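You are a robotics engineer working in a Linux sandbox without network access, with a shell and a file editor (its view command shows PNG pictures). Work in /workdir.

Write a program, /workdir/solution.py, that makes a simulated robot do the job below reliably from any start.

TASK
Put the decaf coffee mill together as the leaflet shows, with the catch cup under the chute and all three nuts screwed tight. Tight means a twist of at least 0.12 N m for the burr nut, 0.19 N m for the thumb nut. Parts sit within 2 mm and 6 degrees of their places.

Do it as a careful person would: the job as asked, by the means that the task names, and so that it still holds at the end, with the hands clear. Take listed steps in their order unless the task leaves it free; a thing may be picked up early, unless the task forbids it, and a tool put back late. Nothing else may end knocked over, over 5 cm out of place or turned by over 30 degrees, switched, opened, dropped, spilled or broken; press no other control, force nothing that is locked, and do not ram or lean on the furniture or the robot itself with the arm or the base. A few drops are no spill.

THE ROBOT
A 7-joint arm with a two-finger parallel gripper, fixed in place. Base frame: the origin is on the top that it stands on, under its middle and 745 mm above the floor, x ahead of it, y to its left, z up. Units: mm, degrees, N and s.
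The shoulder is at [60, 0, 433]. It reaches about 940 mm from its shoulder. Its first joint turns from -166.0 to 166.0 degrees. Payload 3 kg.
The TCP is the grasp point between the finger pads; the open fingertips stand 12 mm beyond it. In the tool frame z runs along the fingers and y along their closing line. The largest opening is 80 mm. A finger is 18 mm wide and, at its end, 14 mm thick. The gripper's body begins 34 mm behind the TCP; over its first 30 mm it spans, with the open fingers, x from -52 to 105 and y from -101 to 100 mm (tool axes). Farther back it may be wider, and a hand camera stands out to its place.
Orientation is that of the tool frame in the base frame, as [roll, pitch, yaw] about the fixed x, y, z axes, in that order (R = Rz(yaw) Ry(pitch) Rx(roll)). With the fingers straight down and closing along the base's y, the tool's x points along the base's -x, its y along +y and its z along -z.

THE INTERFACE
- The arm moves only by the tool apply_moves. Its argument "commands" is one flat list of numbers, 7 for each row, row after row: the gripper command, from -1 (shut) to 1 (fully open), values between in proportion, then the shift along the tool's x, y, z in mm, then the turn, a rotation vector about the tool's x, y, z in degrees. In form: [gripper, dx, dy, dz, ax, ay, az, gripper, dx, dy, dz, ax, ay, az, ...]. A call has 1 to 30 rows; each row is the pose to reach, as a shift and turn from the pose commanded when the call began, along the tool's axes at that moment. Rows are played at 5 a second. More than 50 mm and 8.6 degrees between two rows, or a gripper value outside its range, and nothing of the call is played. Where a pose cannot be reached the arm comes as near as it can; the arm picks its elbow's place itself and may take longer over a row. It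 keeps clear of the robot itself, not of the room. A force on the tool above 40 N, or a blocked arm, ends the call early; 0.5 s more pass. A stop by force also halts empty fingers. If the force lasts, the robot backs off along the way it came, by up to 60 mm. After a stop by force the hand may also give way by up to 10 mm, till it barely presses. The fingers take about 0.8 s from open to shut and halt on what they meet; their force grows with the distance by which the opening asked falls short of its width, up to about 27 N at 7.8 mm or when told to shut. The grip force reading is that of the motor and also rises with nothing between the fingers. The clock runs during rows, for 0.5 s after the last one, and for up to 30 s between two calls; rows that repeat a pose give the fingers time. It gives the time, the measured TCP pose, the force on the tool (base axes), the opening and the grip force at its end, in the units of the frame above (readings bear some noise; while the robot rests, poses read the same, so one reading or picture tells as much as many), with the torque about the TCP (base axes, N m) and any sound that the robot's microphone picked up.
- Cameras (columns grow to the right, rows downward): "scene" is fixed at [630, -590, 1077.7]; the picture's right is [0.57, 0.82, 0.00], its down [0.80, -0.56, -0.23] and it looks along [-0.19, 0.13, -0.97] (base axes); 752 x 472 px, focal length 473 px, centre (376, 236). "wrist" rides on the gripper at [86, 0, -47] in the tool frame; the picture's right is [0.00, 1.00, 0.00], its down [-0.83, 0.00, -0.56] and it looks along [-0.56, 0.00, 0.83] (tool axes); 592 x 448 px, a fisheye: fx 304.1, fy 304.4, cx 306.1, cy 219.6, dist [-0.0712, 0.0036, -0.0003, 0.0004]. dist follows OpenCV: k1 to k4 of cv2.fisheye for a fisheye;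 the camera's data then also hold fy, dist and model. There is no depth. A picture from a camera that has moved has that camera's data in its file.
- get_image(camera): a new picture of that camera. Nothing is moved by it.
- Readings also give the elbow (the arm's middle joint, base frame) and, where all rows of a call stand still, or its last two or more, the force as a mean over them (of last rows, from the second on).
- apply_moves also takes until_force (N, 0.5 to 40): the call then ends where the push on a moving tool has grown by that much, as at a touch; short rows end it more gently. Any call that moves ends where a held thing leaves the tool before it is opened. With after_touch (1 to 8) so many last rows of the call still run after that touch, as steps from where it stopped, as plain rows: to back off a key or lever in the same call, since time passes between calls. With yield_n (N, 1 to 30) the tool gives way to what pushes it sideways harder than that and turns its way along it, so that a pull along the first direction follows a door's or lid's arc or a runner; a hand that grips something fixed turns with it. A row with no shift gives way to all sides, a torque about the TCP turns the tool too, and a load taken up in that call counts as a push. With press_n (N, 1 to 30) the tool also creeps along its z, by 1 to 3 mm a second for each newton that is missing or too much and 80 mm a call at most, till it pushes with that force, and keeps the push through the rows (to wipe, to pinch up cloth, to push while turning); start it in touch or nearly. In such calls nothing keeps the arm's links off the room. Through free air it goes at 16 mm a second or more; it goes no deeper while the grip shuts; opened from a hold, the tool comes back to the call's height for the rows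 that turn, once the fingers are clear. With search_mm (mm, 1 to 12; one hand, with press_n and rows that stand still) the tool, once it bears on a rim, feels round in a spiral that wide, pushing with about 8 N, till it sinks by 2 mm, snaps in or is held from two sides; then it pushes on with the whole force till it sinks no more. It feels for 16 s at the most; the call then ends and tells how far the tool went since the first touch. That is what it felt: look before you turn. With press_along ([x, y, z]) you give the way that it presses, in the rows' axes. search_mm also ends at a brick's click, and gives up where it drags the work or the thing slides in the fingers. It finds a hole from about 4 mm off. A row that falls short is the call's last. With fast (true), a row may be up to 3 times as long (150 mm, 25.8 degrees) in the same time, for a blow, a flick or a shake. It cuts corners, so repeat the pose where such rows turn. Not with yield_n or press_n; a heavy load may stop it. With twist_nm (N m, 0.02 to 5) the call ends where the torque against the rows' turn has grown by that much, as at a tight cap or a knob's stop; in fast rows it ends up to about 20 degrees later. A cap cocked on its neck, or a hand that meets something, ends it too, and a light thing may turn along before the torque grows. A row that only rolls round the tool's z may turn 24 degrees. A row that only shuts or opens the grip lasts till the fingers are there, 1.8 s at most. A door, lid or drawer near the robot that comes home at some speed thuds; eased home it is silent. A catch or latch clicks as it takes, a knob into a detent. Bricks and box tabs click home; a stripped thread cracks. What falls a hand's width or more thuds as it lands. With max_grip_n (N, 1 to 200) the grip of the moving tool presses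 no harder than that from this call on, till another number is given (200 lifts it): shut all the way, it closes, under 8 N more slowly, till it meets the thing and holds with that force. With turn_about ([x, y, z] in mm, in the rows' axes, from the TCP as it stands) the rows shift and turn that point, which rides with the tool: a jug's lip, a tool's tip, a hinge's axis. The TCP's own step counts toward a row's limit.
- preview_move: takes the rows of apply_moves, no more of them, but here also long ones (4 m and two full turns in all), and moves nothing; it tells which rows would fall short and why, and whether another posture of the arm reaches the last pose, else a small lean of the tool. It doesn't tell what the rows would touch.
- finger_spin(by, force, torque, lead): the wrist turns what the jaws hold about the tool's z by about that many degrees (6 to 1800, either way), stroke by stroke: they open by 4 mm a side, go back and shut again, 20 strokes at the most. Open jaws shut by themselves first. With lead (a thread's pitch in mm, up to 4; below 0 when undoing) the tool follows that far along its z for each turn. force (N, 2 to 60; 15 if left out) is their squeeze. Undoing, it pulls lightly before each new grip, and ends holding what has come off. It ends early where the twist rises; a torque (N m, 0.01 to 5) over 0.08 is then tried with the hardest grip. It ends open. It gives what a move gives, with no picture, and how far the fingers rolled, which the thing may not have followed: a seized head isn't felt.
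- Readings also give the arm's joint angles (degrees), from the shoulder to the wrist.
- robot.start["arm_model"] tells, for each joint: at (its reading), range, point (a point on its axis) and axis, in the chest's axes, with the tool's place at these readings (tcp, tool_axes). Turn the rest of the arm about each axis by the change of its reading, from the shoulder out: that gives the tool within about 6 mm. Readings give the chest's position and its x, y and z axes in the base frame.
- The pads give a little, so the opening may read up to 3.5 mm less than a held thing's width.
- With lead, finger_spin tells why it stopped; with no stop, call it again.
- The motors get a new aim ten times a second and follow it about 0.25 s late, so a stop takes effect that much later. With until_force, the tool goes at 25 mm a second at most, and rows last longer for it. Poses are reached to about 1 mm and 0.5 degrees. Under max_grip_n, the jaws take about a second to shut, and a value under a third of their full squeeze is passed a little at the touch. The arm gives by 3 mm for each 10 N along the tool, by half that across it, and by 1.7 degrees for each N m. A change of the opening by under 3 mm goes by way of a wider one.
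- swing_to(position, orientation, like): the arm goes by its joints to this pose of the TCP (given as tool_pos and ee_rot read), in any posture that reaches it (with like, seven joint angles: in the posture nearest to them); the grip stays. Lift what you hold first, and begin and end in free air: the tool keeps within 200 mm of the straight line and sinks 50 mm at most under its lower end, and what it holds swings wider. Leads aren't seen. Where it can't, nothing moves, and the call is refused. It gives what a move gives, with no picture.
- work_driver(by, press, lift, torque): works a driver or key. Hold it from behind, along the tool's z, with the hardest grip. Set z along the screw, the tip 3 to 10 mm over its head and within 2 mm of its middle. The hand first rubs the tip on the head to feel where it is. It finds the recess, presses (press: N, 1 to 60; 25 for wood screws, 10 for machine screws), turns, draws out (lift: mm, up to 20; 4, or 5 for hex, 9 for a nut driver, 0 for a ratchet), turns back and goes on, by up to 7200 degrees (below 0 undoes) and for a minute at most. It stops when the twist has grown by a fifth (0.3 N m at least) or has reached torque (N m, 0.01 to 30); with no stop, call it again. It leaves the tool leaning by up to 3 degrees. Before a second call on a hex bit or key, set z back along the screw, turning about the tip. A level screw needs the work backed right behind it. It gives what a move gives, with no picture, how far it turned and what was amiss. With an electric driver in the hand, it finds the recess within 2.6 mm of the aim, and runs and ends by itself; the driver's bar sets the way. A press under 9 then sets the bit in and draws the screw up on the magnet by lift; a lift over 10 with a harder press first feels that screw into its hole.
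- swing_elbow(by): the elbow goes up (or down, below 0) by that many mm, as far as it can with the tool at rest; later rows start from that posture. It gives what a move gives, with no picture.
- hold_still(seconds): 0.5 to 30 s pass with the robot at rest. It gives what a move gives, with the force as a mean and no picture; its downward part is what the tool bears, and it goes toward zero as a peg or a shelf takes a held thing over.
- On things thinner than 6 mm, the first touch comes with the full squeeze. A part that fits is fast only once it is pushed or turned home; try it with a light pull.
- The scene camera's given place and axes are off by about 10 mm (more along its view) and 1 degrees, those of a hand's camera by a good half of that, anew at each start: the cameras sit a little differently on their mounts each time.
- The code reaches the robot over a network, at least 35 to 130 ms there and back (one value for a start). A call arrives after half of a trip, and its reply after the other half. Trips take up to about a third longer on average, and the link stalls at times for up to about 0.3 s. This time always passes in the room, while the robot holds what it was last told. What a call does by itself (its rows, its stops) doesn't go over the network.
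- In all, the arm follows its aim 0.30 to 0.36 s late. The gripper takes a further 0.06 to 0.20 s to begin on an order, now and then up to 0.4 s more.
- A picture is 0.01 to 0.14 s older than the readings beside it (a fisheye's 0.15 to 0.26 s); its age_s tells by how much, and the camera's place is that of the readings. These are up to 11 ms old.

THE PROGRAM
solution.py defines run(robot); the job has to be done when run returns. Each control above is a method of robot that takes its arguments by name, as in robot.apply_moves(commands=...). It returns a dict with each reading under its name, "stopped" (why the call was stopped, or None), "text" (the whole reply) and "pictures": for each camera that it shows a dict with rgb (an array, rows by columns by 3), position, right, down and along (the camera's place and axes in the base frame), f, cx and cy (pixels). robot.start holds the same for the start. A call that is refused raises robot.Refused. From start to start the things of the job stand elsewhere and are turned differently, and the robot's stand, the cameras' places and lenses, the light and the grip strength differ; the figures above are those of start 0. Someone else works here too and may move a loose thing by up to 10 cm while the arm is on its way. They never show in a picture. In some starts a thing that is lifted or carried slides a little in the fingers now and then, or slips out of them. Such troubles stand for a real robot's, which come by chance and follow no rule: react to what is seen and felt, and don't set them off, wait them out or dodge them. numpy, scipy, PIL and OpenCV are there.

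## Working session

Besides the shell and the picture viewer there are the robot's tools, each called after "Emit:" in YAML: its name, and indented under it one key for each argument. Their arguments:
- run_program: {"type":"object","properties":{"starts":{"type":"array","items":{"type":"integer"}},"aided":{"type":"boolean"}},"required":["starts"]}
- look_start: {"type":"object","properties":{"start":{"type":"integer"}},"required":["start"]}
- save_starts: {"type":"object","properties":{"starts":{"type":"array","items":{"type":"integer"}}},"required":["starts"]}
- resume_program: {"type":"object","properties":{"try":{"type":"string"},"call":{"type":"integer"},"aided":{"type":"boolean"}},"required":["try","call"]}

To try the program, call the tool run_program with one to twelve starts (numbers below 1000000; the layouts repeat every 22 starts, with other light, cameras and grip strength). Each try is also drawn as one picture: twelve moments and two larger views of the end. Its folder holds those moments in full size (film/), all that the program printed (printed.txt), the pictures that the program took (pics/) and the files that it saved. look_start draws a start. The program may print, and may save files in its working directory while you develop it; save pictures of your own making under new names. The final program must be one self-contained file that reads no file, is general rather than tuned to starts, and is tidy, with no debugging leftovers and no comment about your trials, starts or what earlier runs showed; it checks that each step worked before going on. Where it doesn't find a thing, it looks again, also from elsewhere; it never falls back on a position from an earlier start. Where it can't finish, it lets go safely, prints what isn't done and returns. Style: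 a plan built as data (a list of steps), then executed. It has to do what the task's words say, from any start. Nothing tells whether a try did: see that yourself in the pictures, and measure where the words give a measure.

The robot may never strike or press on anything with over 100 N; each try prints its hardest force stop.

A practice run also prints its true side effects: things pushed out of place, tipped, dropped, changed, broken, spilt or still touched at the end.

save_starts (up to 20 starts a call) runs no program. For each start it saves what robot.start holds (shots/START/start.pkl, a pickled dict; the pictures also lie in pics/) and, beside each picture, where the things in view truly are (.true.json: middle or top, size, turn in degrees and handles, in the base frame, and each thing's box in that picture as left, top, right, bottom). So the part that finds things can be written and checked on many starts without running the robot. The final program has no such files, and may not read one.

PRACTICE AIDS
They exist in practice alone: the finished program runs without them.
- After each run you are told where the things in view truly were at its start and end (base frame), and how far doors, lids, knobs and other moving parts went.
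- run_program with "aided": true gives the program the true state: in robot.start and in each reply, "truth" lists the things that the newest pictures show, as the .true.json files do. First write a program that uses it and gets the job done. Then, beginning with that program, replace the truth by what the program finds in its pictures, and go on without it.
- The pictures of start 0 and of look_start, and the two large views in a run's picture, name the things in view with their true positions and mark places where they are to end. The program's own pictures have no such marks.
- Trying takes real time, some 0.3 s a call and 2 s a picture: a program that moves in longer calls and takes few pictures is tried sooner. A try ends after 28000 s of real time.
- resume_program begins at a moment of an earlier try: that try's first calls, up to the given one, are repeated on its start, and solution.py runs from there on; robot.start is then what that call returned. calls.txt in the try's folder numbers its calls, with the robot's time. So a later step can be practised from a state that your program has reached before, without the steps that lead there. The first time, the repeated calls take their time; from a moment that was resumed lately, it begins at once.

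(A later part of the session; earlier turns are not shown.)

```bash
cd /workdir; cat src/h_grasp.py
```

```text
# ---------------------------------------------------------------------------------------------
# Choosing how to take a part
# ---------------------------------------------------------------------------------------------

YAWS = [turn(Z, yaw) for yaw in range(0, 360, 30)]
LEANS = [turn(X, 180) @ turn(Y, lean) for lean in range(-25, 51, 5)]


@dataclass(eq=False)
class Hold:
    """A way to hold a part: the tool's pose in the part's frame."""
    tool: np.ndarray
    width: float
    lean: float
    coaxial: bool
    cost: float


@dataclass
class Access:
    """How the hand gets to a part: its poses from the grip outward, and the posture at the last."""
    way: np.ndarray
    joints: np.ndarray
    opening: float
    held: np.ndarray         # the part's pose in the shut hand
    cost: float


def pad_contact(tool, band):
    """The length along which the pads touch the band."""
    line = into(tool, np.arange(band.low + 0.25, band.high, 0.5)[:, None] * Z)
    return 0.5 * np.sum((np.abs(line[:, 0]) <= 9) & (np.abs(line[:, 2] - 3) <= 9))


@functools.cache
def holds(kind):
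    """All ways to hold a part; the firmer, the cheaper."""
    found, bulk = [], [Body(kind.solids + list(kind.extras))]
    for rank, band in enumerate(kind.bands):
        span = band.high - band.low
        leans = around(90 if kind.reversible else 180, 15 if len(band.spins) > 1 else 5)
        asides = around(7, 3.5) if band.width < 30 else [0]
        heights = np.arange(band.low - 7.5, band.high + 8, np.clip(span // 3 / 2, 1.5, 4))
        for spin, shift, lean, aside, height in itertools.product(band.spins, band.shifts, leans, asides, heights):
            tool = pose((0.93 * aside, 0, height)) @ turn(X, 180) @ turn(Y, lean) @ pose(-3 * Z)
            contact = pad_contact(tool, band)
            tool = pose(shift * X) @ turn(Z, spin) @ tool
            if contact >= min(4.5, span) and clearance(bulk, tool, *hand_balls(band.width + 3, 4), 1) > 0.3:
                cost = (8 / min(contact, 15) + np.hypot(height - kind.balance, 2 * shift) / 80 + (aside / 7) ** 2
                        + abs(lean) / 200 + rank)
                found.append(Hold(tool, band.width, lean, not lean and not aside, cost))
    return found


def likenesses(part):
    """The poses at which the part would be the same as it is."""
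    kind = part.kind
    if not kind.keyed and 3 < part.tilt < 177:
        part = part.turned(turn(Z, bearing(part.frame[2])))
    return np.array([part.frame @ pose(kind.middle) @ turn(X, flip) @ turn(Z, spin) @ pose(-kind.middle)
                     for spin in range(0, 360, kind.period if kind.keyed else 15)
                     for flip in ((0, 180) if kind.reversible else (0,))])


def awkwardness(tools):
    """Grows as the fingers point less straight down, and as they close less level."""
    slant, roll = angle_between(tools[..., :3, 2], -Z), np.abs(angle_between(tools[..., :3, 1], Z) - 90)
    return np.where((slant < 62) & (roll < 30), (slant / 45) ** 2 + (roll / 25) ** 2, np.inf)


class Planner:
    """Finds holds for a part, and straight ways of access that are free and within the arm's reach."""

    def __init__(self, workplace, part, obstacles=None):
        self.workplace, self.kinematics, self.part = workplace, workplace.kinematics, part
        self.obstacles = obstacles or workplace.obstacles([part])
        self.frames = likenesses(part)

    def pick(self, hold, limit=np.inf):
        """The best access for taking the part. From the mill it has to rise over the posts."""
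        bottom = lowest(self.frames[:1], self.part.kind.hull)[0]
        return self.access(self.frames, hold, max(POST_TOP + 10 - bottom, 45) if bottom > 100 else 45, True, limit)

    def access(self, frames, hold, rise, picking, limit=np.inf):
        """The best access for that hold, with the part at any of the frames."""
        tools = frames @ hold.tool
        points, radii = hand_balls(hold.width + 5, 12)
        costs = awkwardness(tools)
        keep = np.flatnonzero((costs < limit) & (lowest(tools, points) > 1))
        keep = [k for k in keep if clearance(self.obstacles, tools[k], points, radii, 1) > 0]
        if not keep:
            return None
        frames, tools, best = frames[keep], tools[keep], None
        joints, reached = self.kinematics.solve(tools)
        costs = costs[keep] + self.kinematics.strain(joints) + sum(norm(joints - tried) < 30 for tried in self.workplace.tried)
        for k in sorted(np.flatnonzero(reached), key=costs.__getitem__):
            if costs[k] >= limit:
                break
            ways = [Z] + [-tools[k, :3, 2]] * int(picking and tools[k, 2, 2] > -0.99)
            for (way, detour), play in itertools.product(zip(ways, (0, 0.3)), (16, 7) if picking else (9, 5)):
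                found = self.approach(self.part if picking else Part(self.part.kind, frames[k]), tools[k], joints[k],
                                      rise * way, min(hold.width + play, 80))
                if found is not None:
                    found.cost += costs[k] + detour + 0.5 * (play < 8)
                    if found.cost < limit:
                        best, limit = found, found.cost
                    break
        return best

    def approach(self, part, tool, joints, way, opening):
        """The access along that way, if it is free."""
        balls = hand_balls(opening, 4)
        if clearance(self.obstacles, tool, *balls, 1) < 0.3:
            return None
        shifts = np.array([pose(share * way) for share in np.linspace(0, 1, int(norm(way) / 9) + 2)])
        beside = [body for body in self.obstacles if body is not self.workplace.table and body.solids is not BOARD]
        room = clearance(beside, shifts @ tool, *balls, 10)
        if room < 0.3 or clearance([part], shifts[1:] @ tool, *balls, 1) < 0.3:
            return None
        if part is self.part and (clearance(beside, shifts[-1] @ tool, *balls, 10) < 6
                                  or clearance(beside, shifts[1:] @ part.frame, part.kind.skin, 0, 1) < -1.5):
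            return None
        postures, reached = self.kinematics.refine(shifts[[0, -1]] @ tool, joints)
        if (not reached.all() or np.ptp(postures, axis=0).max() > 40 or self.workplace.arm_gap(postures, self.obstacles) < 3
                or room < 4 and clearance(beside, shifts @ tool, skin(HAND_BODY, 3), 0, 3) < 3):
            return None
        return Access(shifts @ tool, postures[1], opening, inverse(tool) @ part.frame, 0.8 * (1 - room / 10) ** 2)

    def cheapest(self, options):
        """The best of the options, each a hold with the frames at which the part may be put, how
        far the hand rises there and what that costs: the hold, the access to take and that to put."""
        best, limit, picks = None, np.inf, {}
        bounds = [(awkwardness(self.frames @ hold.tool).min(), awkwardness(goals @ hold.tool).min(), hold.cost + cost)
                  for hold, goals, _, cost in options]
        for k in np.argsort([sum(bound) for bound in bounds]):
            (hold, goals, rise, _), cost = options[k], bounds[k][2]
            if sum(bounds[k]) >= limit:
                break
            if hold not in picks:
                picks[hold] = self.pick(hold, limit - hold.cost)
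            pick = picks[hold]
            put = pick and self.access(goals, hold, rise, False, limit - cost - pick.cost)
            if put:
                best, limit = (hold, pick, put), cost + pick.cost + put.cost - 0.15
            limit -= 0.01
        return best

    def likely_holds(self):
        return [hold for hold in holds(self.part.kind) if awkwardness(self.frames @ hold.tool).min() < np.inf]

    def within_reach(self):
        return any(self.pick(hold, 3.5) for hold in sorted(self.likely_holds(), key=lambda hold: hold.cost))

    def direct(self, seat, rise, screwed):
        """How to take the part straight to its seat. A nut needs room for the hand to turn there."""
        goals = likenesses(seat)
        usable = [hold for hold in self.likely_holds() if abs(hold.lean) <= 60 and (hold.coaxial or not screwed)]
        if screwed:
            usable = [hold for hold in usable
                      if clearance(self.obstacles, goals @ hold.tool, *hand_balls(hold.width + 15, 4), 2) > 1]
        return self.cheapest([(hold, goals, rise, 0) for hold in usable])

    def parking_places(self):
        """Poses at the three roomiest places on the board."""
        others = [body for body in self.workplace.screens([self.part]) if body.solids is not BOARD]
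        local = lattice(around(300, 20), around(100, 20), [0]).reshape(-1, 3)
        places = carry(self.workplace.mill, local + BOARD_MIDDLE + BOARD_TOP * Z)
        room = np.minimum([clearance(others, pose(place), np.array([8 * Z, 70 * Z]), 0, 110) for place in places],
                          (BOARD_HALF - np.abs(local))[:, :2].min(axis=1))
        merit = (room - np.abs(norm(places) - 540) / 8 - norm(places - self.part.middle) / 30
                 - 1e3 * (room < self.part.reach + 12))
        chosen = []
        for _ in range(3):
            place = places[merit.argmax()]
            chosen += [pose(place) @ yaw for yaw in YAWS]
            merit[norm(places - place) < 70] = -np.inf
        return np.array(chosen)

    def parkings(self, hold):
        """The options for setting the part down; the more upright it ends, the cheaper."""
        kind, options = self.part.kind, []
        for leaning in LEANS:
            frame = leaning @ inverse(hold.tool)
            tilt = angle_between(frame[:3, 2], Z)
            rest = kind.comes_to_rest(tilt)
            if abs(tilt - rest) < (22 if 90 in kind.rests else 65):
                frame = pose(-carry(frame, kind.middle) * (1, 1, 0) - lowest(frame[None], kind.hull) * Z) @ frame
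                wrong = min(rest, 180 - rest) if kind.reversible else rest
                options.append((hold, self.parking_places @ frame, 45, wrong / 4 + abs(tilt - rest) / 4))
        return sorted(options, key=lambda option: option[3])

    def by_parking(self):
        """How to take the part to where it can be taken better."""
        return self.cheapest([option for hold in self.likely_holds() for option in self.parkings(hold)[:3]])

    def parking(self):
        """The access for setting the part down as the hand holds it now, or None."""
        arm = self.workplace.arm
        hold = Hold(inverse(self.part.frame) @ arm.tool, round(arm.opening + 1), 0, False, 0)
        return next(filter(None, (self.access(frames, hold, rise, False) for _, frames, rise, _ in self.parkings(hold))), None)


class Nook:
    """Searches for a way to take a part out of a tight spot. The hand may come askew and off centre:
    the fingers push the part into their hold as they shut."""

    CELL, FAR, LEAST = 3, 30, -1
    PLAY = np.array([45, 15, 3, 26, 1])      # of the hand's skew, roll and lean, and its shifts aside and up

    def __init__(self, workplace, part, obstacles):
        self.workplace, self.part, self.obstacles = workplace, part, obstacles
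        self.random = np.random.default_rng(int(norm(workplace.arm.joints) * 100))
        self.corner = part.middle * (1, 1, 0) - (240, 240, 6)
        self.distances = np.full((161, 161, 113), self.FAR, np.float32)
        for body in obstacles:
            for solid in body.solids:
                self.enter(body, solid)
        frames = likenesses(part)
        self.holds, tools = zip(*[(hold, tool) for hold in holds(part.kind)
                                  for tool in (frames @ hold.tool)[awkwardness(frames @ hold.tool) < np.inf]])
        self.tools, self.costs = np.array(tools), np.array([hold.cost for hold in self.holds])

    def enter(self, body, solid):
        """Enters a solid in the grid of distances."""
        cells = (carry(body.frame, skin([solid], solid.reach / 4)) - self.corner) / self.CELL
        low, high = np.clip([cells.min(axis=0) - 11, cells.max(axis=0) + 12], 0, self.distances.shape).astype(int)
        for row in range(low[0], high[0]) if np.all(high > low) else ():
            slab = self.distances[row, low[1]:high[1], low[2]:high[2]]
            points = self.corner + self.CELL * lattice([row], *map(np.arange, low[1:], high[1:])).reshape(-1, 3)
            np.minimum(slab, solid.distance(into(body.frame, points)).reshape(slab.shape), out=slab)

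    def distance(self, frames, points):
        cells = (points @ frames[:, :3, :3].transpose(0, 2, 1) + frames[:, None, :3, 3] - self.corner) / self.CELL
        return ndimage.map_coordinates(self.distances, np.moveaxis(cells, -1, 0), order=1, mode="nearest").min(axis=1)

    def hand_gaps(self, tools, openings, step):
        """How much room the hand has to spare at each pose. The fingers need little."""
        finger = skin(fingers(0)[:3], max(step / 2, 4)) + np.reshape(openings, (-1, 1, 1)) / 2 * Y
        tips = self.distance(tools, np.concatenate([finger, finger * (1, -1, 1)], axis=1))
        return np.minimum(self.distance(tools, skin(HAND_BODY, step)) - 3.5, np.minimum(5 * tips - 5, tips + 8))

    def arm_gaps(self, joints, reached):
        return np.array([self.workplace.arm_gap(posture, self.obstacles) + self.LEAST if good else -self.FAR
                         for posture, good in zip(joints, reached)])

    def grips(self, picks, play):
        """For holds with some play: the tool's poses, the openings and where the part is pushed to."""
        tools, (skew, roll, lean, aside, up) = self.tools[picks], (play * self.PLAY).T[..., None]
        pads, closing = tools[:, :3, 3] + 6 * tools[:, :3, 2], tools[:, :3, 1]
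        push = motions(skew * Z, pads, 0) @ motions(0 * pads, pads, aside * closing * (1, 1, 0))
        tools = push @ motions(roll * np.cross(closing, Z) + lean * closing, pads, up * Z) @ tools
        local = (carry(self.part.frame, self.part.kind.hull) - tools[:, None, :3, 3]) @ tools[:, :3, :3]
        openings = 5 + 2 * np.max(np.abs(local[..., 1]) * (np.abs(local[..., 0]) < 13) * (local[..., 2] < 16), axis=1)
        return tools, np.maximum(openings, [self.holds[k].width + 5 for k in picks]), push @ self.part.frame

    def rate(self, picks, play, step):
        tools, openings, pushed = self.grips(picks, play)
        return np.min([self.hand_gaps(tools, openings, step), np.where(openings > 80, 78 - openings, 8),
                       self.hand_gaps(tools, [self.holds[k].width for k in picks], 60) + 3,
                       10 * self.distance(pose(1.5 * Z) @ pushed, self.part.kind.hull) + 8], axis=0)

    def best_grips(self):
        """Breeds holds with play toward the most room, and returns the best of them."""
        picks = self.random.integers(len(self.tools), size=60000)
        play = self.random.uniform(-1, 1, (len(picks), 5)) * self.random.choice((0.2, 1), (len(picks), 5))
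        for spread in (0.3, 0.2, 0.15, 0.1, 0.06, 0):
            for step, count in ((50, 1500), (12, 200), (3, 200)):
                batches = np.array_split(np.arange(len(picks)), 20)
                gaps = np.concatenate([self.rate(picks[batch], play[batch], step) for batch in batches])
                keep = self.fittest(picks, play, gaps, count)
                picks, play, gaps = picks[keep], play[keep], gaps[keep]
            gaps = np.minimum(gaps, self.arm_gaps(*self.workplace.kinematics.solve(self.grips(picks, play)[0])))
            keep = self.fittest(picks, play, gaps, 40)
            if not spread:
                return [(picks[[k]], play[[k]], gaps[k]) for k in keep if gaps[k] > self.LEAST]
            picks, play = np.tile(picks[keep], 60), np.tile(play[keep], (60, 1))
            play[len(keep):] += self.random.normal(0, spread, play[len(keep):].shape) * (0.4, 1, 2, 0.6, 2)
            play = np.clip(play, -1, 1)

    def fittest(self, picks, play, gaps, count):
        prices = 2 * (self.part.kind.keyed or 20 < self.part.tilt < 160), 3, 0, 2.5, 0
        return np.argsort(3 * self.costs[picks] + np.abs(play) @ prices - gaps - 4 * np.minimum(gaps - 1, 0))[:count]

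    def way_out(self, tool, opening, held):
        """Small steps from the tool's pose out into free air, and the posture there."""
        kinematics, way = self.workplace.kinematics, [tool]
        joints = kinematics.solve(tool)[0][0]
        while len(way) < 30:
            shifts, turns = self.random.normal(size=(2, 300, 3))
            shifts[:, 2] = np.abs(shifts[:, 2]) + 0.5
            if clearance([self.part], way[-1], *hand_balls(opening, 4), 9) < 8:
                shifts, turns = shifts - np.outer(shifts @ tool[:3, 1], tool[:3, 1]), turns[:, :1] * tool[:3, 1]
            tools = motions(1.2 * turns, way[-1][:3, 3], 7 * unit(shifts)) @ way[-1]
            merits = 2 * unit(shifts)[:, 2] - 0.3 * norm(turns)
            load = 5 * self.distance(tools @ held, self.part.kind.hull)
            keep = np.argsort(-merits - np.minimum(self.hand_gaps(tools, opening, 12), load))[:40]
            postures, reached = kinematics.refine(tools[keep], joints)
            gaps = np.min([self.hand_gaps(tools[keep], opening, 3), load[keep], self.arm_gaps(postures, reached)], axis=0)
            best = np.argmax(gaps + merits[keep])
            if gaps[best] < self.LEAST:
                break
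            way, joints = way + [tools[keep[best]]], postures[best]
            if gaps[best] > 20 and len(way) > 6:
                return np.array(way), joints
        return None

    def access(self):
        """A hold with its access, or None."""
        for picks, play, gap in self.best_grips()[::4]:
            (tool,), (opening,), _ = self.grips(picks, play)
            held = inverse(self.tools[picks[0]]) @ self.part.frame
            out = self.way_out(tool, opening, held)
            if out is not None:
                return self.holds[picks[0]], Access(*out, opening, held, -gap)
        return None
```

```bash
cd /workdir; cat src/i_hands.py src/j_plan.py; cat dev/h_log.py dev/h_trace.py dev/data.py dev/lg.sh dev/lf.sh dev/build.py
```

```text
# ---------------------------------------------------------------------------------------------
# Handling the parts
# ---------------------------------------------------------------------------------------------

class Assembler:
    """Carries out the steps, and checks each by touch and sight."""

    ATTEMPTS = 12
    HOVER = 18           # the height over its entry at which a part is looked at
    SQUEEZE, TOUCH, PUSH, PULL = 26, 5, 8, 14        # N
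    PITCH, TWIST_RESERVE = 1.25, 0.08                # mm a turn, N m

    def __init__(self, robot):
        self.workplace = Workplace(robot)
        self.arm, self.finder = self.workplace.arm, Finder(self.workplace)
        self.left_at = None      # where the hand last parted with a part

    def seat(self, step):
        return Part(step.kind, self.workplace.mill @ pose(step.seat))

    def holding(self):
        return self.workplace.load is not None and self.arm.opening > 4

    def prepare(self, plan):
        """Finds the parts, and fetches out those that the growing mill would shut in."""
        workplace = self.workplace
        self.finder.take_stock()
        for part in list(workplace.loose):
            earlier = itertools.takewhile(lambda step: step.kind is not part.kind, plan)
            obstacles = workplace.obstacles(workplace.loose) + [self.seat(step) for step in earlier]
            for _ in range(3):
                if part in workplace.loose and not Planner(workplace, part, obstacles).within_reach():
                    part = self.finder.examine(part)
                    with self.attempt():
                        self.rearrange(part)

    def carry_out(self, step):
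        workplace, seat, part = self.workplace, self.seat(step), None
        workplace.tried.clear()
        for _ in range(self.ATTEMPTS):
            part = part or self.finder.find(step.kind, self.left_at)
            self.left_at, fastened = None, not step.twist
            way = Planner(workplace, part).direct(seat, step.entry - step.seat[2] + self.HOVER, step.twist > 0)
            with self.attempt():
                if way is None:
                    self.rearrange(part)
                else:
                    hold, pick, put = way
                    self.take(part, hold, pick, step.twist and norm(part.middle - seat.middle) < step.thread + 2)
                    self.put_on(step, put)
                    fastened = True
            part = None
            if self.left_at is not None and norm((self.left_at - seat.middle)[:2]) < 30:
                part = self.look_at_seat(step, [workplace.view()])
            if part and fastened and self.sits(part, step):
                workplace.built.append(seat)
                return
            workplace.loose[:0] = filter(None, [part])
        raise Trouble(f"the {step.kind.name} could not be put on")

    @contextlib.contextmanager
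    def attempt(self):
        """After a trouble in it, the hand is emptied so that the work can go on."""
        try:
            yield
        except Trouble as trouble:
            print("Trouble:", trouble)
            self.empty_hand()

    def rearrange(self, part, clear_way=True):
        """Sets the part down where it can be taken better, or else a neighbour that is in the way."""
        workplace = self.workplace
        if part is None:
            return
        way = Planner(workplace, part).by_parking() or Nook(workplace, part, workplace.obstacles([part])).access()
        if way is not None:
            self.take(part, *way[:2])
            self.set_down()
            return
        way = clear_way and Nook(workplace, part, workplace.obstacles(workplace.loose)).access()
        others = [other for other in workplace.loose if other is not part]
        if not way or not others:
            raise Trouble(f"the {part.kind.name} can't be taken")
        neighbour = min(others, key=lambda other: clearance([other], way[1].way, *hand_balls(80, 8), 200))
        self.rearrange(self.finder.examine(neighbour), False)

    def take(self, part, hold, pick, screwed_on=False):
        workplace, arm, name = self.workplace, self.arm, part.kind.name
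        workplace.tried.append(pick.joints)
        arm.grip(pick.opening)
        workplace.travel(pick.way[-1], pick.joints)
        if len(pick.way) > 7:
            self.reach_in(pick.way[6:], name)
        seen = part.fitted([workplace.view()], screens=workplace.screens([part]), stiffness=(30, 30, 1e5, 1e5, 1e5, 30))
        if seen.score < 0.55 * min(part.score, 1):
            raise Trouble(f"the {name} is no longer where it was")
        way = pose(seen.middle - part.middle) @ pick.way
        self.reach_in(way, name)
        arm.grip(0, self.SQUEEZE)
        if abs(arm.opening - hold.width + 1) > 3.5:
            arm.grip(pick.opening)
            self.back_out(way)
            raise Trouble(f"the fingers missed the {name}")
        workplace.loose.remove(part)
        workplace.load = Part(part.kind, nudge(offset(arm.tool, way[0]) * (1, 0, 1, 0, 1, 0)) @ pick.held)
        if screwed_on:
            self.unscrew()
        arm.follow(way[1 + bool(screwed_on):], until_force=self.PULL)
        if arm.stopped and self.holding():
            self.let_go(pick.opening)
            self.back_out(way)
            raise Trouble(f"the {name} did not come along")
        self.look_in_hand()

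    def reach_in(self, way, name):
        """Follows the way to its first pose, and backs out if the hand meets something before that."""
        arm = self.arm
        arm.follow(way[norm(way[:, :3, 3] - arm.tool[:3, 3]).argmin()::-1], until_force=self.TOUCH)
        if arm.stopped and norm(offset(arm.tool, way[0])[:3]) > 2:
            self.back_out(way)
            raise Trouble(f"the hand met something on its way to the {name}")

    def back_out(self, way):
        self.arm.follow(way[norm(way[:, :3, 3] - self.arm.tool[:3, 3]).argmin():])

    def look_in_hand(self):
        """Finds how the part sits in the fingers now: it may have slid down or swung between the pads.
        Returns the picture."""
        workplace, kind = self.workplace, self.workplace.load.kind
        view = workplace.view()
        if not self.holding():
            raise Trouble(f"the {kind.name} slipped out of the fingers")
        tool = self.arm.tool
        level = unit(np.cross(Z, tool[:3, 1]))
        axes = np.array([level, tool[:3, 1], np.cross(level, tool[:3, 1])]).T
        firm = Part(kind, tool @ workplace.load.frame).fitted([view], (2, 1.5, 1.5), (), (1e4, 300, 300, 1e5, 1e5, 30), axes)
        shifts, tries = np.arange(-1.5, 14, 0.75)[:, None] * axes[:, 2], [firm]
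        for lean in around(24, 6):
            slid = Part(kind, tool @ turn(Y, lean) @ workplace.load.frame)
            slid = slid.moved(pose(shifts[np.argmax(edge_score([view], slid, shifts, 2) - norm(shifts) / 200)]))
            slid = slid.fitted([view], stiffness=(100, 300, 3, 1e4, 3, 10), axes=axes)
            slid.score -= (0.06 + angle_between(slid.frame[:3, 2], firm.frame[:3, 2]) / 200) / kind.clarity
            if norm(offset(firm.frame, slid.frame)[:5]) > 1.5:
                tries.append(slid)
        workplace.load = Part(kind, inverse(tool) @ best_of(tries).frame)
        return view

    def put_on(self, step, put):
        workplace, arm, name = self.workplace, self.arm, step.kind.name
        workplace.tried.append(put.joints)
        workplace.travel(put.way[-1], put.joints)
        for _ in range(3):
            view = self.look_in_hand()
            planned, load = put.way[0] @ put.held, Part(step.kind, put.way[0] @ workplace.load.frame)
            frame = min(likenesses(load), key=lambda frame: norm(offset(frame, planned)[3:]))
            held = inverse(put.way[0]) @ frame
            if angle_between(frame[:3, 2], Z) > (3 if step.twist else 8) or step.twist and abs(held[0, 3]) > 2:
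                raise Trouble(f"the {name} sits askew in the fingers")
            shift = level_shift(view, Body(MILL, workplace.mill), workplace.built + [Part(step.kind, arm.tool @ held)])
            upright = planned if step.kind.keyed else aligning(frame[:3, 2], Z) @ frame
            goal = pose(carry(workplace.mill, step.seat) + shift + step.thread * Z, upright[:3, :3])
            if self.let_down(goal @ inverse(held), step.entry - step.seat[2] - step.thread):
                break
            arm.rise(put.way[-1, 2, 3] - arm.aim[2, 3])
        else:
            raise Trouble(f"the {name} does not go down to its seat")
        try:
            workplace.load, self.left_at = None, goal[:3, 3]
            if step.twist:
                self.screw(step)
            else:
                arm.grip(put.opening)
        finally:
            arm.rise(put.way[-1, 2, 3] - arm.aim[2, 3])

    def let_down(self, goal, depth):
        """Lowers the tool to the goal, feeling for the way where the part bears on a rim. Tells
        whether it got there with the part."""
        arm = self.arm
        arm.line(pose((depth + 3) * Z) @ goal, 4, until_force=self.TOUCH)
        for feel in (True, True, False):
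            arm.line(pose((goal[2, 3] - 4 - arm.aim[2, 3]) * Z) @ arm.aim, 2, until_force=self.TOUCH)
            if arm.tool[2, 3] - goal[2, 3] < 2.2 or not self.holding():
                return self.holding()
            if feel:
                arm.press_down(self.PUSH, search_mm=4)
                arm.rise(0.3 * max(arm.force[2], 0))
        return False

    def screw(self, step):
        for _ in range(7):
            self.arm.spin(900, self.PITCH, step.twist + self.TWIST_RESERVE)
            if self.arm.stopped and "torque asked" in self.arm.stopped:
                return
        raise Trouble(f"the {step.kind.name} does not get tight")

    def unscrew(self):
        """Undoes the nut in the fingers until it comes off."""
        width = self.arm.opening
        for _ in range(5):
            self.arm.spin(-900, -self.PITCH, 0.5)
            if self.arm.opening < width + 2:
                break
        self.arm.grip(0, self.SQUEEZE)

    def sits(self, part, step, slack=0):
        miss = part.middle - self.seat(step).middle
        return norm(miss[:2]) < step.play + slack and abs(miss[2]) < 2 + slack and part.tilt < 4 + slack

    def look_at_seat(self, step, views):
        """The step's part as it sits at or over its seat, or None. In doubt, it looks from more sides."""
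        workplace, seat = self.workplace, self.seat(step)
        shifts = np.arange(-2, step.entry - step.seat[2] + 3, 0.5)[:, None] * Z
        for last in (False, True):
            if last:
                workplace.loose.append(seat.moved(pose(shifts[-1])))
                views = views + workplace.look_round(seat.middle, 160, 3, 40, workplace.screens())
                workplace.loose.pop()
            scores = edge_score(views, seat, shifts, screens=workplace.screens()) - norm(shifts) / 500
            seen = seat.moved(pose(shifts[scores.argmax()])).fitted(
                views, screens=workplace.screens(), stiffness=(100, 100, 3, 30, 30, 3))
            if seen.score > 0.55 and (last or self.sits(seen, step)):
                return seen
        return None

    def still_holds(self, step):
        """Looks whether the part of a finished step still sits at its place."""
        workplace, seat = self.workplace, self.seat(step)
        views = workplace.look_round(seat.middle, 170, 2, 35, [part for part in workplace.built if part.kind is step.kind])
        workplace.built = [part for part in workplace.built if norm(part.middle - seat.middle) > 0.1]
        seen = self.look_at_seat(step, views + [workplace.view()] * (not views))
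        sits = seen is not None and self.sits(seen, step, 0.8)
        (workplace.built if sits else workplace.loose).append(seat)
        return sits

    def set_down(self):
        """Sets the held part down at a roomy place on the board."""
        workplace, arm, load = self.workplace, self.arm, self.workplace.load
        put = Planner(workplace, Part(load.kind, arm.tool @ load.frame)).parking()
        if put is None:
            raise Trouble(f"there is no room to set the {load.kind.name} down")
        workplace.tried.append(put.joints)
        workplace.travel(put.way[-1], put.joints)
        self.look_in_hand()
        arm.line(pose(15 * Z) @ put.way[0], 5, until_force=3)
        if not arm.stopped:
            arm.line(pose(-6 * Z) @ put.way[0], 1, until_force=3)
        self.let_go(put.opening)
        arm.line(put.way[-1], 5)

    def let_go(self, opening):
        workplace, arm = self.workplace, self.arm
        part = Part(workplace.load.kind, arm.tool @ workplace.load.frame)
        arm.grip(opening)
        workplace.load, self.left_at = None, part.middle
        workplace.loose.insert(0, part)

    def empty_hand(self):
        """Sets down what the hand still holds: on the board, or else right below."""
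        workplace, arm = self.workplace, self.arm
        for _ in range(3):
            arm.rest(1)
            if self.holding():
                with contextlib.suppress(Trouble):
                    self.set_down()
        if self.holding():
            start = arm.aim
            arm.line(pose(-start[2, 3] * Z) @ start, until_force=3)
            self.let_go(arm.opening + 8)
            arm.line(start)
        elif workplace.load is not None:
            workplace.load, self.left_at = None, arm.tool[:3, 3]

    def withdraw(self):
        """Takes the hand clear of the work."""
        if self.workplace.mill is not None:
            with contextlib.suppress(Trouble):
                self.workplace.look_at(carry(self.workplace.mill, (0, -40, 150)), 330, slant=30, but=self.workplace.screens())


# ---------------------------------------------------------------------------------------------
# The plan
# ---------------------------------------------------------------------------------------------

@dataclass
class Step:
    """One part to put on. Places and heights are in the mill's frame."""
    words: str
    kind: Kind
    seat: tuple          # where the middle of its underside belongs
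    entry: float         # the height from which its underside is let down slowly
    play: float = 2      # how far aside of its seat it may be seen
    thread: float = 0    # for a nut: how far it is screwed down
    twist: float = 0     # and how tight it has to be, in N m


PLAN = [
    Step("set the catch cup into its ring", CUP, (0, CUP_Y, 27), 30, play=1.3),
    Step("slide the sweeper wheel onto the shaft", SWEEPER, (0, 0, 126), SHAFT_TOP),
    Step("slide the cone burr onto the shaft", CONE, (0, 0, 142), SHAFT_TOP),
    Step("screw the burr nut onto the shaft", BURR_NUT, (0, 0, 162.2), SHAFT_TOP, thread=8, twist=0.12),
    Step("set the burr chamber on, its chute over the cup", CHAMBER, (0, 0, DECK_TOP), 178),
    Step("set the ring burr into the chamber", RING, (0, 0, 144), 178),
    Step("slide a spring onto the left post", SPRING, (-POST_X, 0, DECK_TOP), POST_TOP),
    Step("slide a spring onto the right post", SPRING, (POST_X, 0, DECK_TOP), POST_TOP),
    Step("slide the bridge plate onto both posts", PLATE, (0, 0, 166), POST_TOP),
    Step("screw a thumb nut onto the left post", THUMB_NUT, (-POST_X, 0, 174), POST_TOP, thread=8, twist=0.19),
    Step("screw a thumb nut onto the right post", THUMB_NUT, (POST_X, 0, 174), POST_TOP, thread=8, twist=0.19),
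    Step("set the hopper into the bridge plate", HOPPER, (0, 0, 167), 188),
    Step("put the lid on the hopper", LID, (0, 0, 239), 247),
]


def run(robot):
    assembler, to_do = Assembler(robot), list(PLAN)
    try:
        assembler.prepare(PLAN)
        for _ in range(2):
            while to_do:
                assembler.carry_out(to_do[0])
                print("Done:", to_do.pop(0).words)
            to_do = [step for step in PLAN if step.kind in (CUP, LID) and not assembler.still_holds(step)]
            if not to_do:
                break
    except Trouble as trouble:
        print("Stopped:", trouble)
    assembler.withdraw()
    for step in to_do:
        print("Not done:", step.words)
import pickle, time, json
np.set_printoptions(precision=2, suppress=True, linewidth=170)
_call=Arm.call
_STD=('time_s','tool_pos','ee_rot','contact_force','wrist_torque','gripper_','joint angles','elbow','chest','joints allow','stops so','mean force')
def _logged(self,control,aim,**a):
    try: _call(self,control,aim,**a)
    except Trouble as e:
        print('   !!',e,np.round(a.get('position',0)),np.round(a.get('like',0))); raise
    extra=' | '.join(l for l in self.text.split('\n') if not l.startswith(_STD)).replace("the force on the tool changed by as much as was asked; the commanded pose now lies on the row's line, as far along as the tool got","TOUCH")
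    opt={k:v for k,v in a.items() if k not in('commands','position','orientation','like','seconds')}
    dq=f" dq={np.abs(self.joints-a['like']).max():.0f} q={self.joints.round().astype(int)}" if 'like' in a else ''
    if control!='hold_still' or extra:
        print(f"   [{self.text.split()[1]}] {control[:5]} p={self.tool[:3,3]} e={(self.tool[:3,3]-aim[:3,3]).round(1)} tilt={angle_between(self.tool[:3,2],-Z):.1f} w={self.opening} F={self.force} Tz={self.torque[2]}{dq} {opt or ''} {extra}")
Arm.call=_logged
def true_mill(robot,T=None):
    for t in T or robot.get_image(camera='wrist').get('truth') or []:
        if t['name']=='mill base': return pose((*t['centre'][:2],0))@turn(Z,t['yaw'])@pose((0,31,0))
import builtins
_logf=open('log.txt','w',buffering=1)
def print(*a,**k): builtins.print(*a,**k,file=_logf)
def say(*a): builtins.print(*a); print(*a)
_truth=[]
_pic=Arm.picture
_npic=[0]; _hands=[]
def _picture(self,camera='wrist'):
    self.call("hold_still", self.aim, seconds=0.5); r=self.robot.get_image(camera=camera)
    _truth[:]=r.get('truth') or []; _npic[0]+=1
    return r['pictures'][camera]
Arm.picture=_picture
def _c(p): return carry(p.frame,(p.kind.skin.min(0)+p.kind.skin.max(0))/2)
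def _vs(p):
    if p is None: return 'None'
    o=f'{p.kind.name} {_c(p).round(1)} tilt {p.tilt:.1f} sc {p.score:.2f} pic{_npic[0]}'
    T=[t for t in _truth if t['name']==p.kind.name]
    if T:
        t=min(T,key=lambda t:norm(t['centre']-_c(p))); o+=f" TRUE d={(t['centre']-_c(p)).round(1)} tilt {t['tilt']}"
    return o
def _wrap(cls,name,after=None,before=None):
    f=getattr(cls,name)
    def g(self,*a,**k):
        b=before(self,*a) if before else None; t=time.process_time()
        r=f(self,*a,**k)
        if after: print(f' {name} ({time.process_time()-t:.0f}s):',after(self,r,b,*a))
        return r
    setattr(cls,name,g)
def _lean(T): return int(round(90-angle_between(T[:3,0],Z)))
def _plan(s,r,b,*a):
    if r is None: return None
    h,p,q=r[-3:]; return f'hold lean {h.lean} at {h.tool[:3,3]} c{h.cost:.1f} pick lean {_lean(p.way[0])} c{p.cost:.1f} o{p.opening} put lean {_lean(q.way[0])} c{q.cost:.1f}'
def _inhand(s,r,b):
    l=s.workplace.load; p=Part(l.kind,s.arm.tool@l.frame).rated([r])
    _hands.append(dict(pic=_npic[0],kind=STOCK.index(l.kind),before=b.frame,after=l.frame,tool=s.arm.tool,mount=s.workplace.mount,opening=s.arm.opening,truth=[t for t in _truth if t['name']==l.kind.name])); pickle.dump(_hands,open('hands.pkl','wb'))
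    return f'moved {(l.middle-b.middle).round(1)} turned {offset(pose(axes=b.frame[:3,:3].T),pose(axes=l.frame[:3,:3].T))[3:].round(1)} '+_vs(p)
_wrap(Finder,'examine',lambda s,r,b,p:_vs(r))
_wrap(Finder,'search',lambda s,r,b,*a:[(p.kind.name,round(p.score,2),round(p.tilt)) for p in s.workplace.loose if p not in b]+['missing',[k.name for k in s.missing()]],lambda s,*a:list(s.workplace.loose))
_wrap(Planner,'direct',_plan); _wrap(Planner,'by_parking',_plan)
_wrap(Assembler,'look_in_hand',_inhand,lambda s:s.workplace.load)
_wrap(Nook,'access',lambda s,r,b:r and f'{s.part.kind.name} lean {r[0].lean} gap {-r[1].cost:.1f} o {r[1].opening:.0f} n {len(r[1].way)}')
_wrap(Planner,'parking',lambda s,r,b:r and f'lean {_lean(r.way[0])} at {r.way[0][:3,3].round()} tilt {Part(s.part.kind,r.way[0]@r.held).tilt:.0f}')
_wrap(Assembler,'prepare',lambda s,r,b,*a:'')
_states=[]
def _begin(s,st):
    W=s.workplace; print('==',st.words,f'cpu {time.process_time():.0f}')
    _states.append(dict(t=s.arm.text.split()[1],mill=W.mill,mount=W.mount,leaflet=W.fixed[4].frame,table=s.finder.table.frame,loose=[(STOCK.index(p.kind),p.frame,p.score) for p in W.loose],n=len(W.built),joints=s.arm.joints,tool=s.arm.tool))
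    pickle.dump(_states,open('states.pkl','wb'))
_wrap(Assembler,'carry_out',None,_begin)
_fit=Part.fitted
def _fitted(self,*a,**k):
    r=_fit(self,*a,**k)
    import sys
    if sys._getframe(1).f_code.co_name in('look_at_seat','take'): print('  ',sys._getframe(1).f_code.co_name,(r.middle-self.middle).round(1),'z',r.frame[2,3].round(1),_vs(r))
    return r
Part.fitted=_fitted
_p0=print
def print(*a,**k):
    if a and a[0] in('Trouble:','Stopped:','Not done:'): builtins.print(*a)
    _p0(*a,**k)
import os; os.environ["OMP_NUM_THREADS"]=os.environ["OPENBLAS_NUM_THREADS"]="1"
import sys; sys.path.insert(0,'/workdir/dev')
from mill import *
import pickle,time,json,glob,os
from PIL import Image
from tile import tile
np.set_printoptions(precision=2,suppress=True,linewidth=170)
def pic(f):
    p=json.load(open(f[:-4]+'.json')); p['rgb']=np.array(Image.open(f).convert('RGB')); return p
def load(run,mount=np.eye(4)):
    return [View(pic(f),mount) for f in sorted(glob.glob(run+'/pics/*_wrist.png'))[1:]]
def truth(s):
    T={}
    for f in glob.glob(f'/workdir/shots/{s%22}/pics/*.true.json'):
        for t in json.load(open(f))['things']: T[(t['name'],tuple(t['centre']))]=t
    return list(T.values())
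MILLS={0:(276,-375,90),10:(460,1,135)}
def tmill(s):
    m=[(*t['centre'][:2],t['yaw']) for t in truth(s) if t['name']=='mill base'] or [MILLS[s%22]]
    return pose((*m[0][:2],0))@turn(Z,m[0][2])@pose((0,31,0))
def over(v,bodies,centre=None,half=60,out=300,gain=1.0,spacing=3,label=''):
    c=v.project(bodies[0].middle if centre is None else centre); sc=out/(2*half)
    A=np.array([[sc,0,(half-c[0])*sc],[0,sc,(half-c[1])*sc]])
    im=cv2.warpAffine(v.rgb,A,(out,out),flags=cv2.INTER_CUBIC); im=(255*(im/255.)**(1/gain)).astype(np.uint8)
    for b,col in zip(bodies,[(0,255,0),(255,0,255),(255,255,0),(0,255,255)]*9):
        for q in v.trace(b,spacing)[1]@A[:,:2].T+A[:,2]: cv2.circle(im,(int(round(q[0])),int(round(q[1]))),1 if out>250 else 0,col,-1)
    cv2.putText(im,label,(3,13),0,0.42,(255,255,0),1)
    return im
RUNS={int(r.split('start')[1]):r for r in sorted(glob.glob('/workdir/runs/00[789]_*')+glob.glob('/workdir/runs/011_*')) if os.path.exists(r+'/survey.pkl')}
def scene(s):
    r=RUNS[s]; d=pickle.load(open(r+'/survey.pkl','rb')); M=d['mill']
    fixed=[Body(ROBOT_TRUNK),Body(ROBOT_PLATE),Body(BOARD,M),Body(PEGS+RESTS,M),Body(MILL+SWITCH,M),Body(LEAFLET_STAND,d['leaflet'])]
    return load(r,d['mount']),M,fixed
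def table_body(vs,M):
    sc,e=best_standing(vs,[Box((-500,0,-1),(500,1,0))],M@pose((0,-300,0)),[0],around(70,1),[0],1,8)
    return Body([Box((-900,0,-30),(900,800,0))],e),sc
def true_parts(s):
    import re
    return [t for t in truth(s) if t['name'] in [k.name for k in STOCK]]
def centre(p): return carry(p.frame,(p.kind.skin.min(0)+p.kind.skin.max(0))/2)
def places(vs,M,fixed):
    tb=find_table(vs,M); ey=into(M,tb.frame[:3,3])[1]
    return raised_places(vs,M,((-500,ey,6),(500,260,96)),tb,[Body(BOARD+PEGS+RESTS+MILL[:2],M)],[fixed[0],fixed[1],fixed[5],Body(MILL[2:]+SWITCH,M)])
class Fake:
    def __init__(s,k): s.start=pickle.load(open(f'/workdir/shots/{k}/start.pkl','rb'))
def world(s):
    d=pickle.load(open(RUNS[s]+'/survey.pkl','rb')); M=d['mill']; W=Workplace(Fake(s)); W.mill=M; W.unseen=95
    W.fixed+=[Body(BOARD,M),Body(PEGS+RESTS,M),Body(MILL+SWITCH,M),Body(LEAFLET_STAND,d['leaflet'])]
    W.loose=[Part(STOCK[x[1]],x[2]) for x in pickle.load(open('/workdir/v/gt.pkl','rb')) if x[0]==s]
    return W
#!/bin/bash
# brief log: lg.sh run [pattern-from]
grep -v "^   \[" $1/log.txt | grep -v "^Done" | sed 's/  */ /g; s/\[ /[/g' | cut -c1-${2:-150}
#!/bin/bash
# full log, compact: reads stdin
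sed 's/  */ /g; s/\[ /[/g; s/ \]/]/g; s/ e=[^]]*]//; s/Tz=[^ ]*//; s/np.float64//g; s/swing_to was refused: //; s/the commanded pose.*//; s/max_grip_n/g/; s/until_force/uf/' | sed -E '/swing/s/F=\[[^]]*\]//' | cut -c1-${1:-170}
import glob,sys
src=''.join(open(f).read() for f in sorted(glob.glob('/workdir/src/*.py')))
open('/workdir/dev/mill.py','w').write(src)
for h in sys.argv[1:]: src+='\n\n'+open(f'/workdir/dev/{h}.py').read()
open('/workdir/solution.py','w').write(src)
```

```bash
cd /workdir; for r in 28 38 29; do echo == $r; dev/lg.sh runs/018_start$r 330 | head -8; ls runs/018_start$r runs/018_start$r/pics | head -14 | tr '\n' ' '; done; cat dev/f2.py
```

```text
== 28
 search (40s): [('bridge plate', np.float64(1.07), 0), ('burr chamber', np.float64(1.07), 17), ('hopper', np.float64(1.18), 0), ('catch cup', np.float64(1.02), 0), ('ring burr', np.float64(1.07), 1), ('hopper lid', np.float64(0.97), 0), ('sweeper wheel', np.float64(1.04), 0), ('thumb nut', np.float64(1.02), 0), ('cone burr', np.
 prepare (83s): 
== set the catch cup into its ring cpu 83
 examine (2s): catch cup [550.5 -132.2 43. ] tilt 0.0 sc 1.01 pic24 TRUE d=[0.5 0.2 -0. ] tilt 0
 direct (6s): hold lean -5 at [0.26 0. 59.49] c1.0 pick lean -5 c0.0 o68 put lean -5 c0.6
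 take [-0.4 -0.1 0. ] z 12.0 catch cup [550.1 -132.3 43. ] tilt 0.0 sc 0.92 pic25 TRUE d=[0.9 0.3 -0. ] tilt 0
 look_in_hand (0s): moved [-0.3 0.1 -1.7] turned [0. 0.1 0. ] catch cup [550.4 -131.6 88.9] tilt 0.2 sc 0.70 pic26 TRUE d=[0.6 0.6 -1.9] tilt 0
 look_in_hand (0s): moved [-0. -0. -0.] turned [0. -0. 0.] catch cup [489.4 29.3 79.8] tilt 0.2 sc 0.89 pic27 TRUE d=[0.6 0.7 -1.8] tilt 0
runs/018_start28: calls.txt film film.png hands.pkl log.txt pics printed.txt solution.py states.pkl  runs/018_start28/pics: 000_scene.json 000_scene.png == 38
 search (42s): [('bridge plate', np.float64(1.02), 1), ('burr chamber', np.float64(1.04), 0), ('catch cup', np.float64(0.94), 0), ('hopper lid', np.float64(0.99), 0), ('ring burr', np.float64(0.98), 0), ('sweeper wheel', np.float64(0.95), 0), ('thumb nut', np.float64(1.0), 1), ('cone burr', np.float64(0.94), 0), ('thumb nut', np
 prepare (85s): 
== set the catch cup into its ring cpu 85
 examine (2s): catch cup [480.2 309.1 43.8] tilt 0.4 sc 0.95 pic23 TRUE d=[-0.2 -0.1 -0.8] tilt 0
 direct (4s): hold lean -5 at [0.26 0. 59.49] c1.0 pick lean -5 c0.0 o68 put lean -5 c0.4
 take [0. 0.4 0. ] z 12.8 catch cup [480.2 309.5 43.8] tilt 0.4 sc 0.97 pic24 TRUE d=[-0.2 -0.5 -0.8] tilt 0
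 look_in_hand (0s): moved [-0. 0. -0.] turned [-0. 0. 0.] catch cup [479.5 308.8 88.7] tilt 0.4 sc 0.72 pic25 TRUE d=[-0.5 -0.8 -0.7] tilt 0
 look_in_hand (0s): moved [0. 0. 0.1] turned [-0. 0. -0.] catch cup [384.3 357.9 77.8] tilt 0.1 sc 0.71 pic26 TRUE d=[-0.3 0.1 -0.8] tilt 0
runs/018_start38: calls.txt film film.png hands.pkl log.txt pics printed.txt solution.py states.pkl  runs/018_start38/pics: 000_scene.json 000_scene.png == 29
 search (36s): [('bridge plate', np.float64(0.99), 0), ('burr chamber', np.float64(1.03), 0), ('hopper', np.float64(1.1), 8), ('hopper lid', np.float64(0.99), 0), ('ring burr', np.float64(0.99), 0), ('cone burr', np.float64(1.0), 0), ('sweeper wheel', np.float64(0.91), 14), ('thumb nut', np.float64(0.91), 0), ('thumb nut', np.fl
 prepare (109s): 
== set the catch cup into its ring cpu 109
 search (6s): [('catch cup', np.float64(0.95), 0), ('spring', np.float64(0.99), 0), 'missing', []]
 examine (2s): catch cup [731.1 348.3 43.7] tilt 0.1 sc 1.03 pic38 TRUE d=[-0.1 -0.3 -0.7] tilt 0
 direct (6s): hold lean -15 at [0.78 0. 55.4 ] c0.9 pick lean -15 c0.1 o68 put lean -15 c0.5
 take [-0.1 0.1 -0. ] z 12.7 catch cup [730.9 348.4 43.7] tilt 0.1 sc 1.05 pic39 TRUE d=[0.1 -0.4 -0.7] tilt 0
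 look_in_hand (0s): moved [-0. -0. -0.1] turned [0. -0. 0.] catch cup [730.4 348.1 89.1] tilt 0.1 sc 0.99 pic40 TRUE d=[0.6 -0.1 -1.1] tilt 0
runs/018_start29: calls.txt film film.png hands.pkl log.txt pics printed.txt solution.py states.pkl  runs/018_start29/pics: 000_scene.json 000_scene.png from data import *
from multiprocessing import Pool
cv2.setNumThreads(1)
def f(s):
    vs,M,fixed=scene(s); t=time.process_time()
    P=places(vs,M,fixed)
    t1=time.process_time()-t
    found,doubts=identify([Spot(p,vs,fixed) for p in P[:30]],STOCK,LIKELY)
    T=true_parts(s); out=f'{s}: spots {len(P)} t {t1:.0f} {time.process_time()-t:.0f} n={len(found)} '
    ims=[]
    for p in sorted(found,key=lambda p:STOCK.index(p.kind)):
        c=[t for t in T if t['name']==p.kind.name]
        tt=min(c,key=lambda t:norm(centre(p)-t['centre'])) if c else None
        e=norm(centre(p)-tt['centre']) if c else -1
        dt=abs(p.tilt-tt['tilt']) if c else 0
        if p.kind.reversible and c: dt=min(dt,abs(180-p.tilt-tt['tilt']))
        if e>2 or dt>3 or p.score<0.8: out+=f'| {p.kind.name} {p.score:.2f} e={e:.1f} tilt {p.tilt:.0f}/{tt and tt["tilt"]} '
        v=Spot(p.middle,vs,fixed).views[0]
        ims.append(over(v,[p],half=1.2*p.reach/v.grain(p.middle),out=130,gain=1.5,label=f'{s} {p.score:.2f} {p.tilt:.0f}'))
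    miss=list(STOCK)
    for p in found: miss.remove(p.kind)
    for k in miss: out+=f'| MISSING {k.name} {[round(float(p.score),2) for p in doubts if p.kind is k][:1]}'
    pickle.dump([(STOCK.index(p.kind),p.frame,p.score) for p in found],open(f'/workdir/v/found{s}.pkl','wb'))
    print(out,flush=True)
    return ims+[ims[0]*0]*(13-len(ims))
if __name__=='__main__':
    if len(sys.argv)>2:
        for k in dict.fromkeys(STOCK): print(k.name,list(map(int,k.rests)),len(k.skin),len(k.hull))
    with Pool(2) as p: ims=p.map(f,eval(sys.argv[1]),1)
    tile(sum(ims,[]),'/workdir/v/a.png',13)
```

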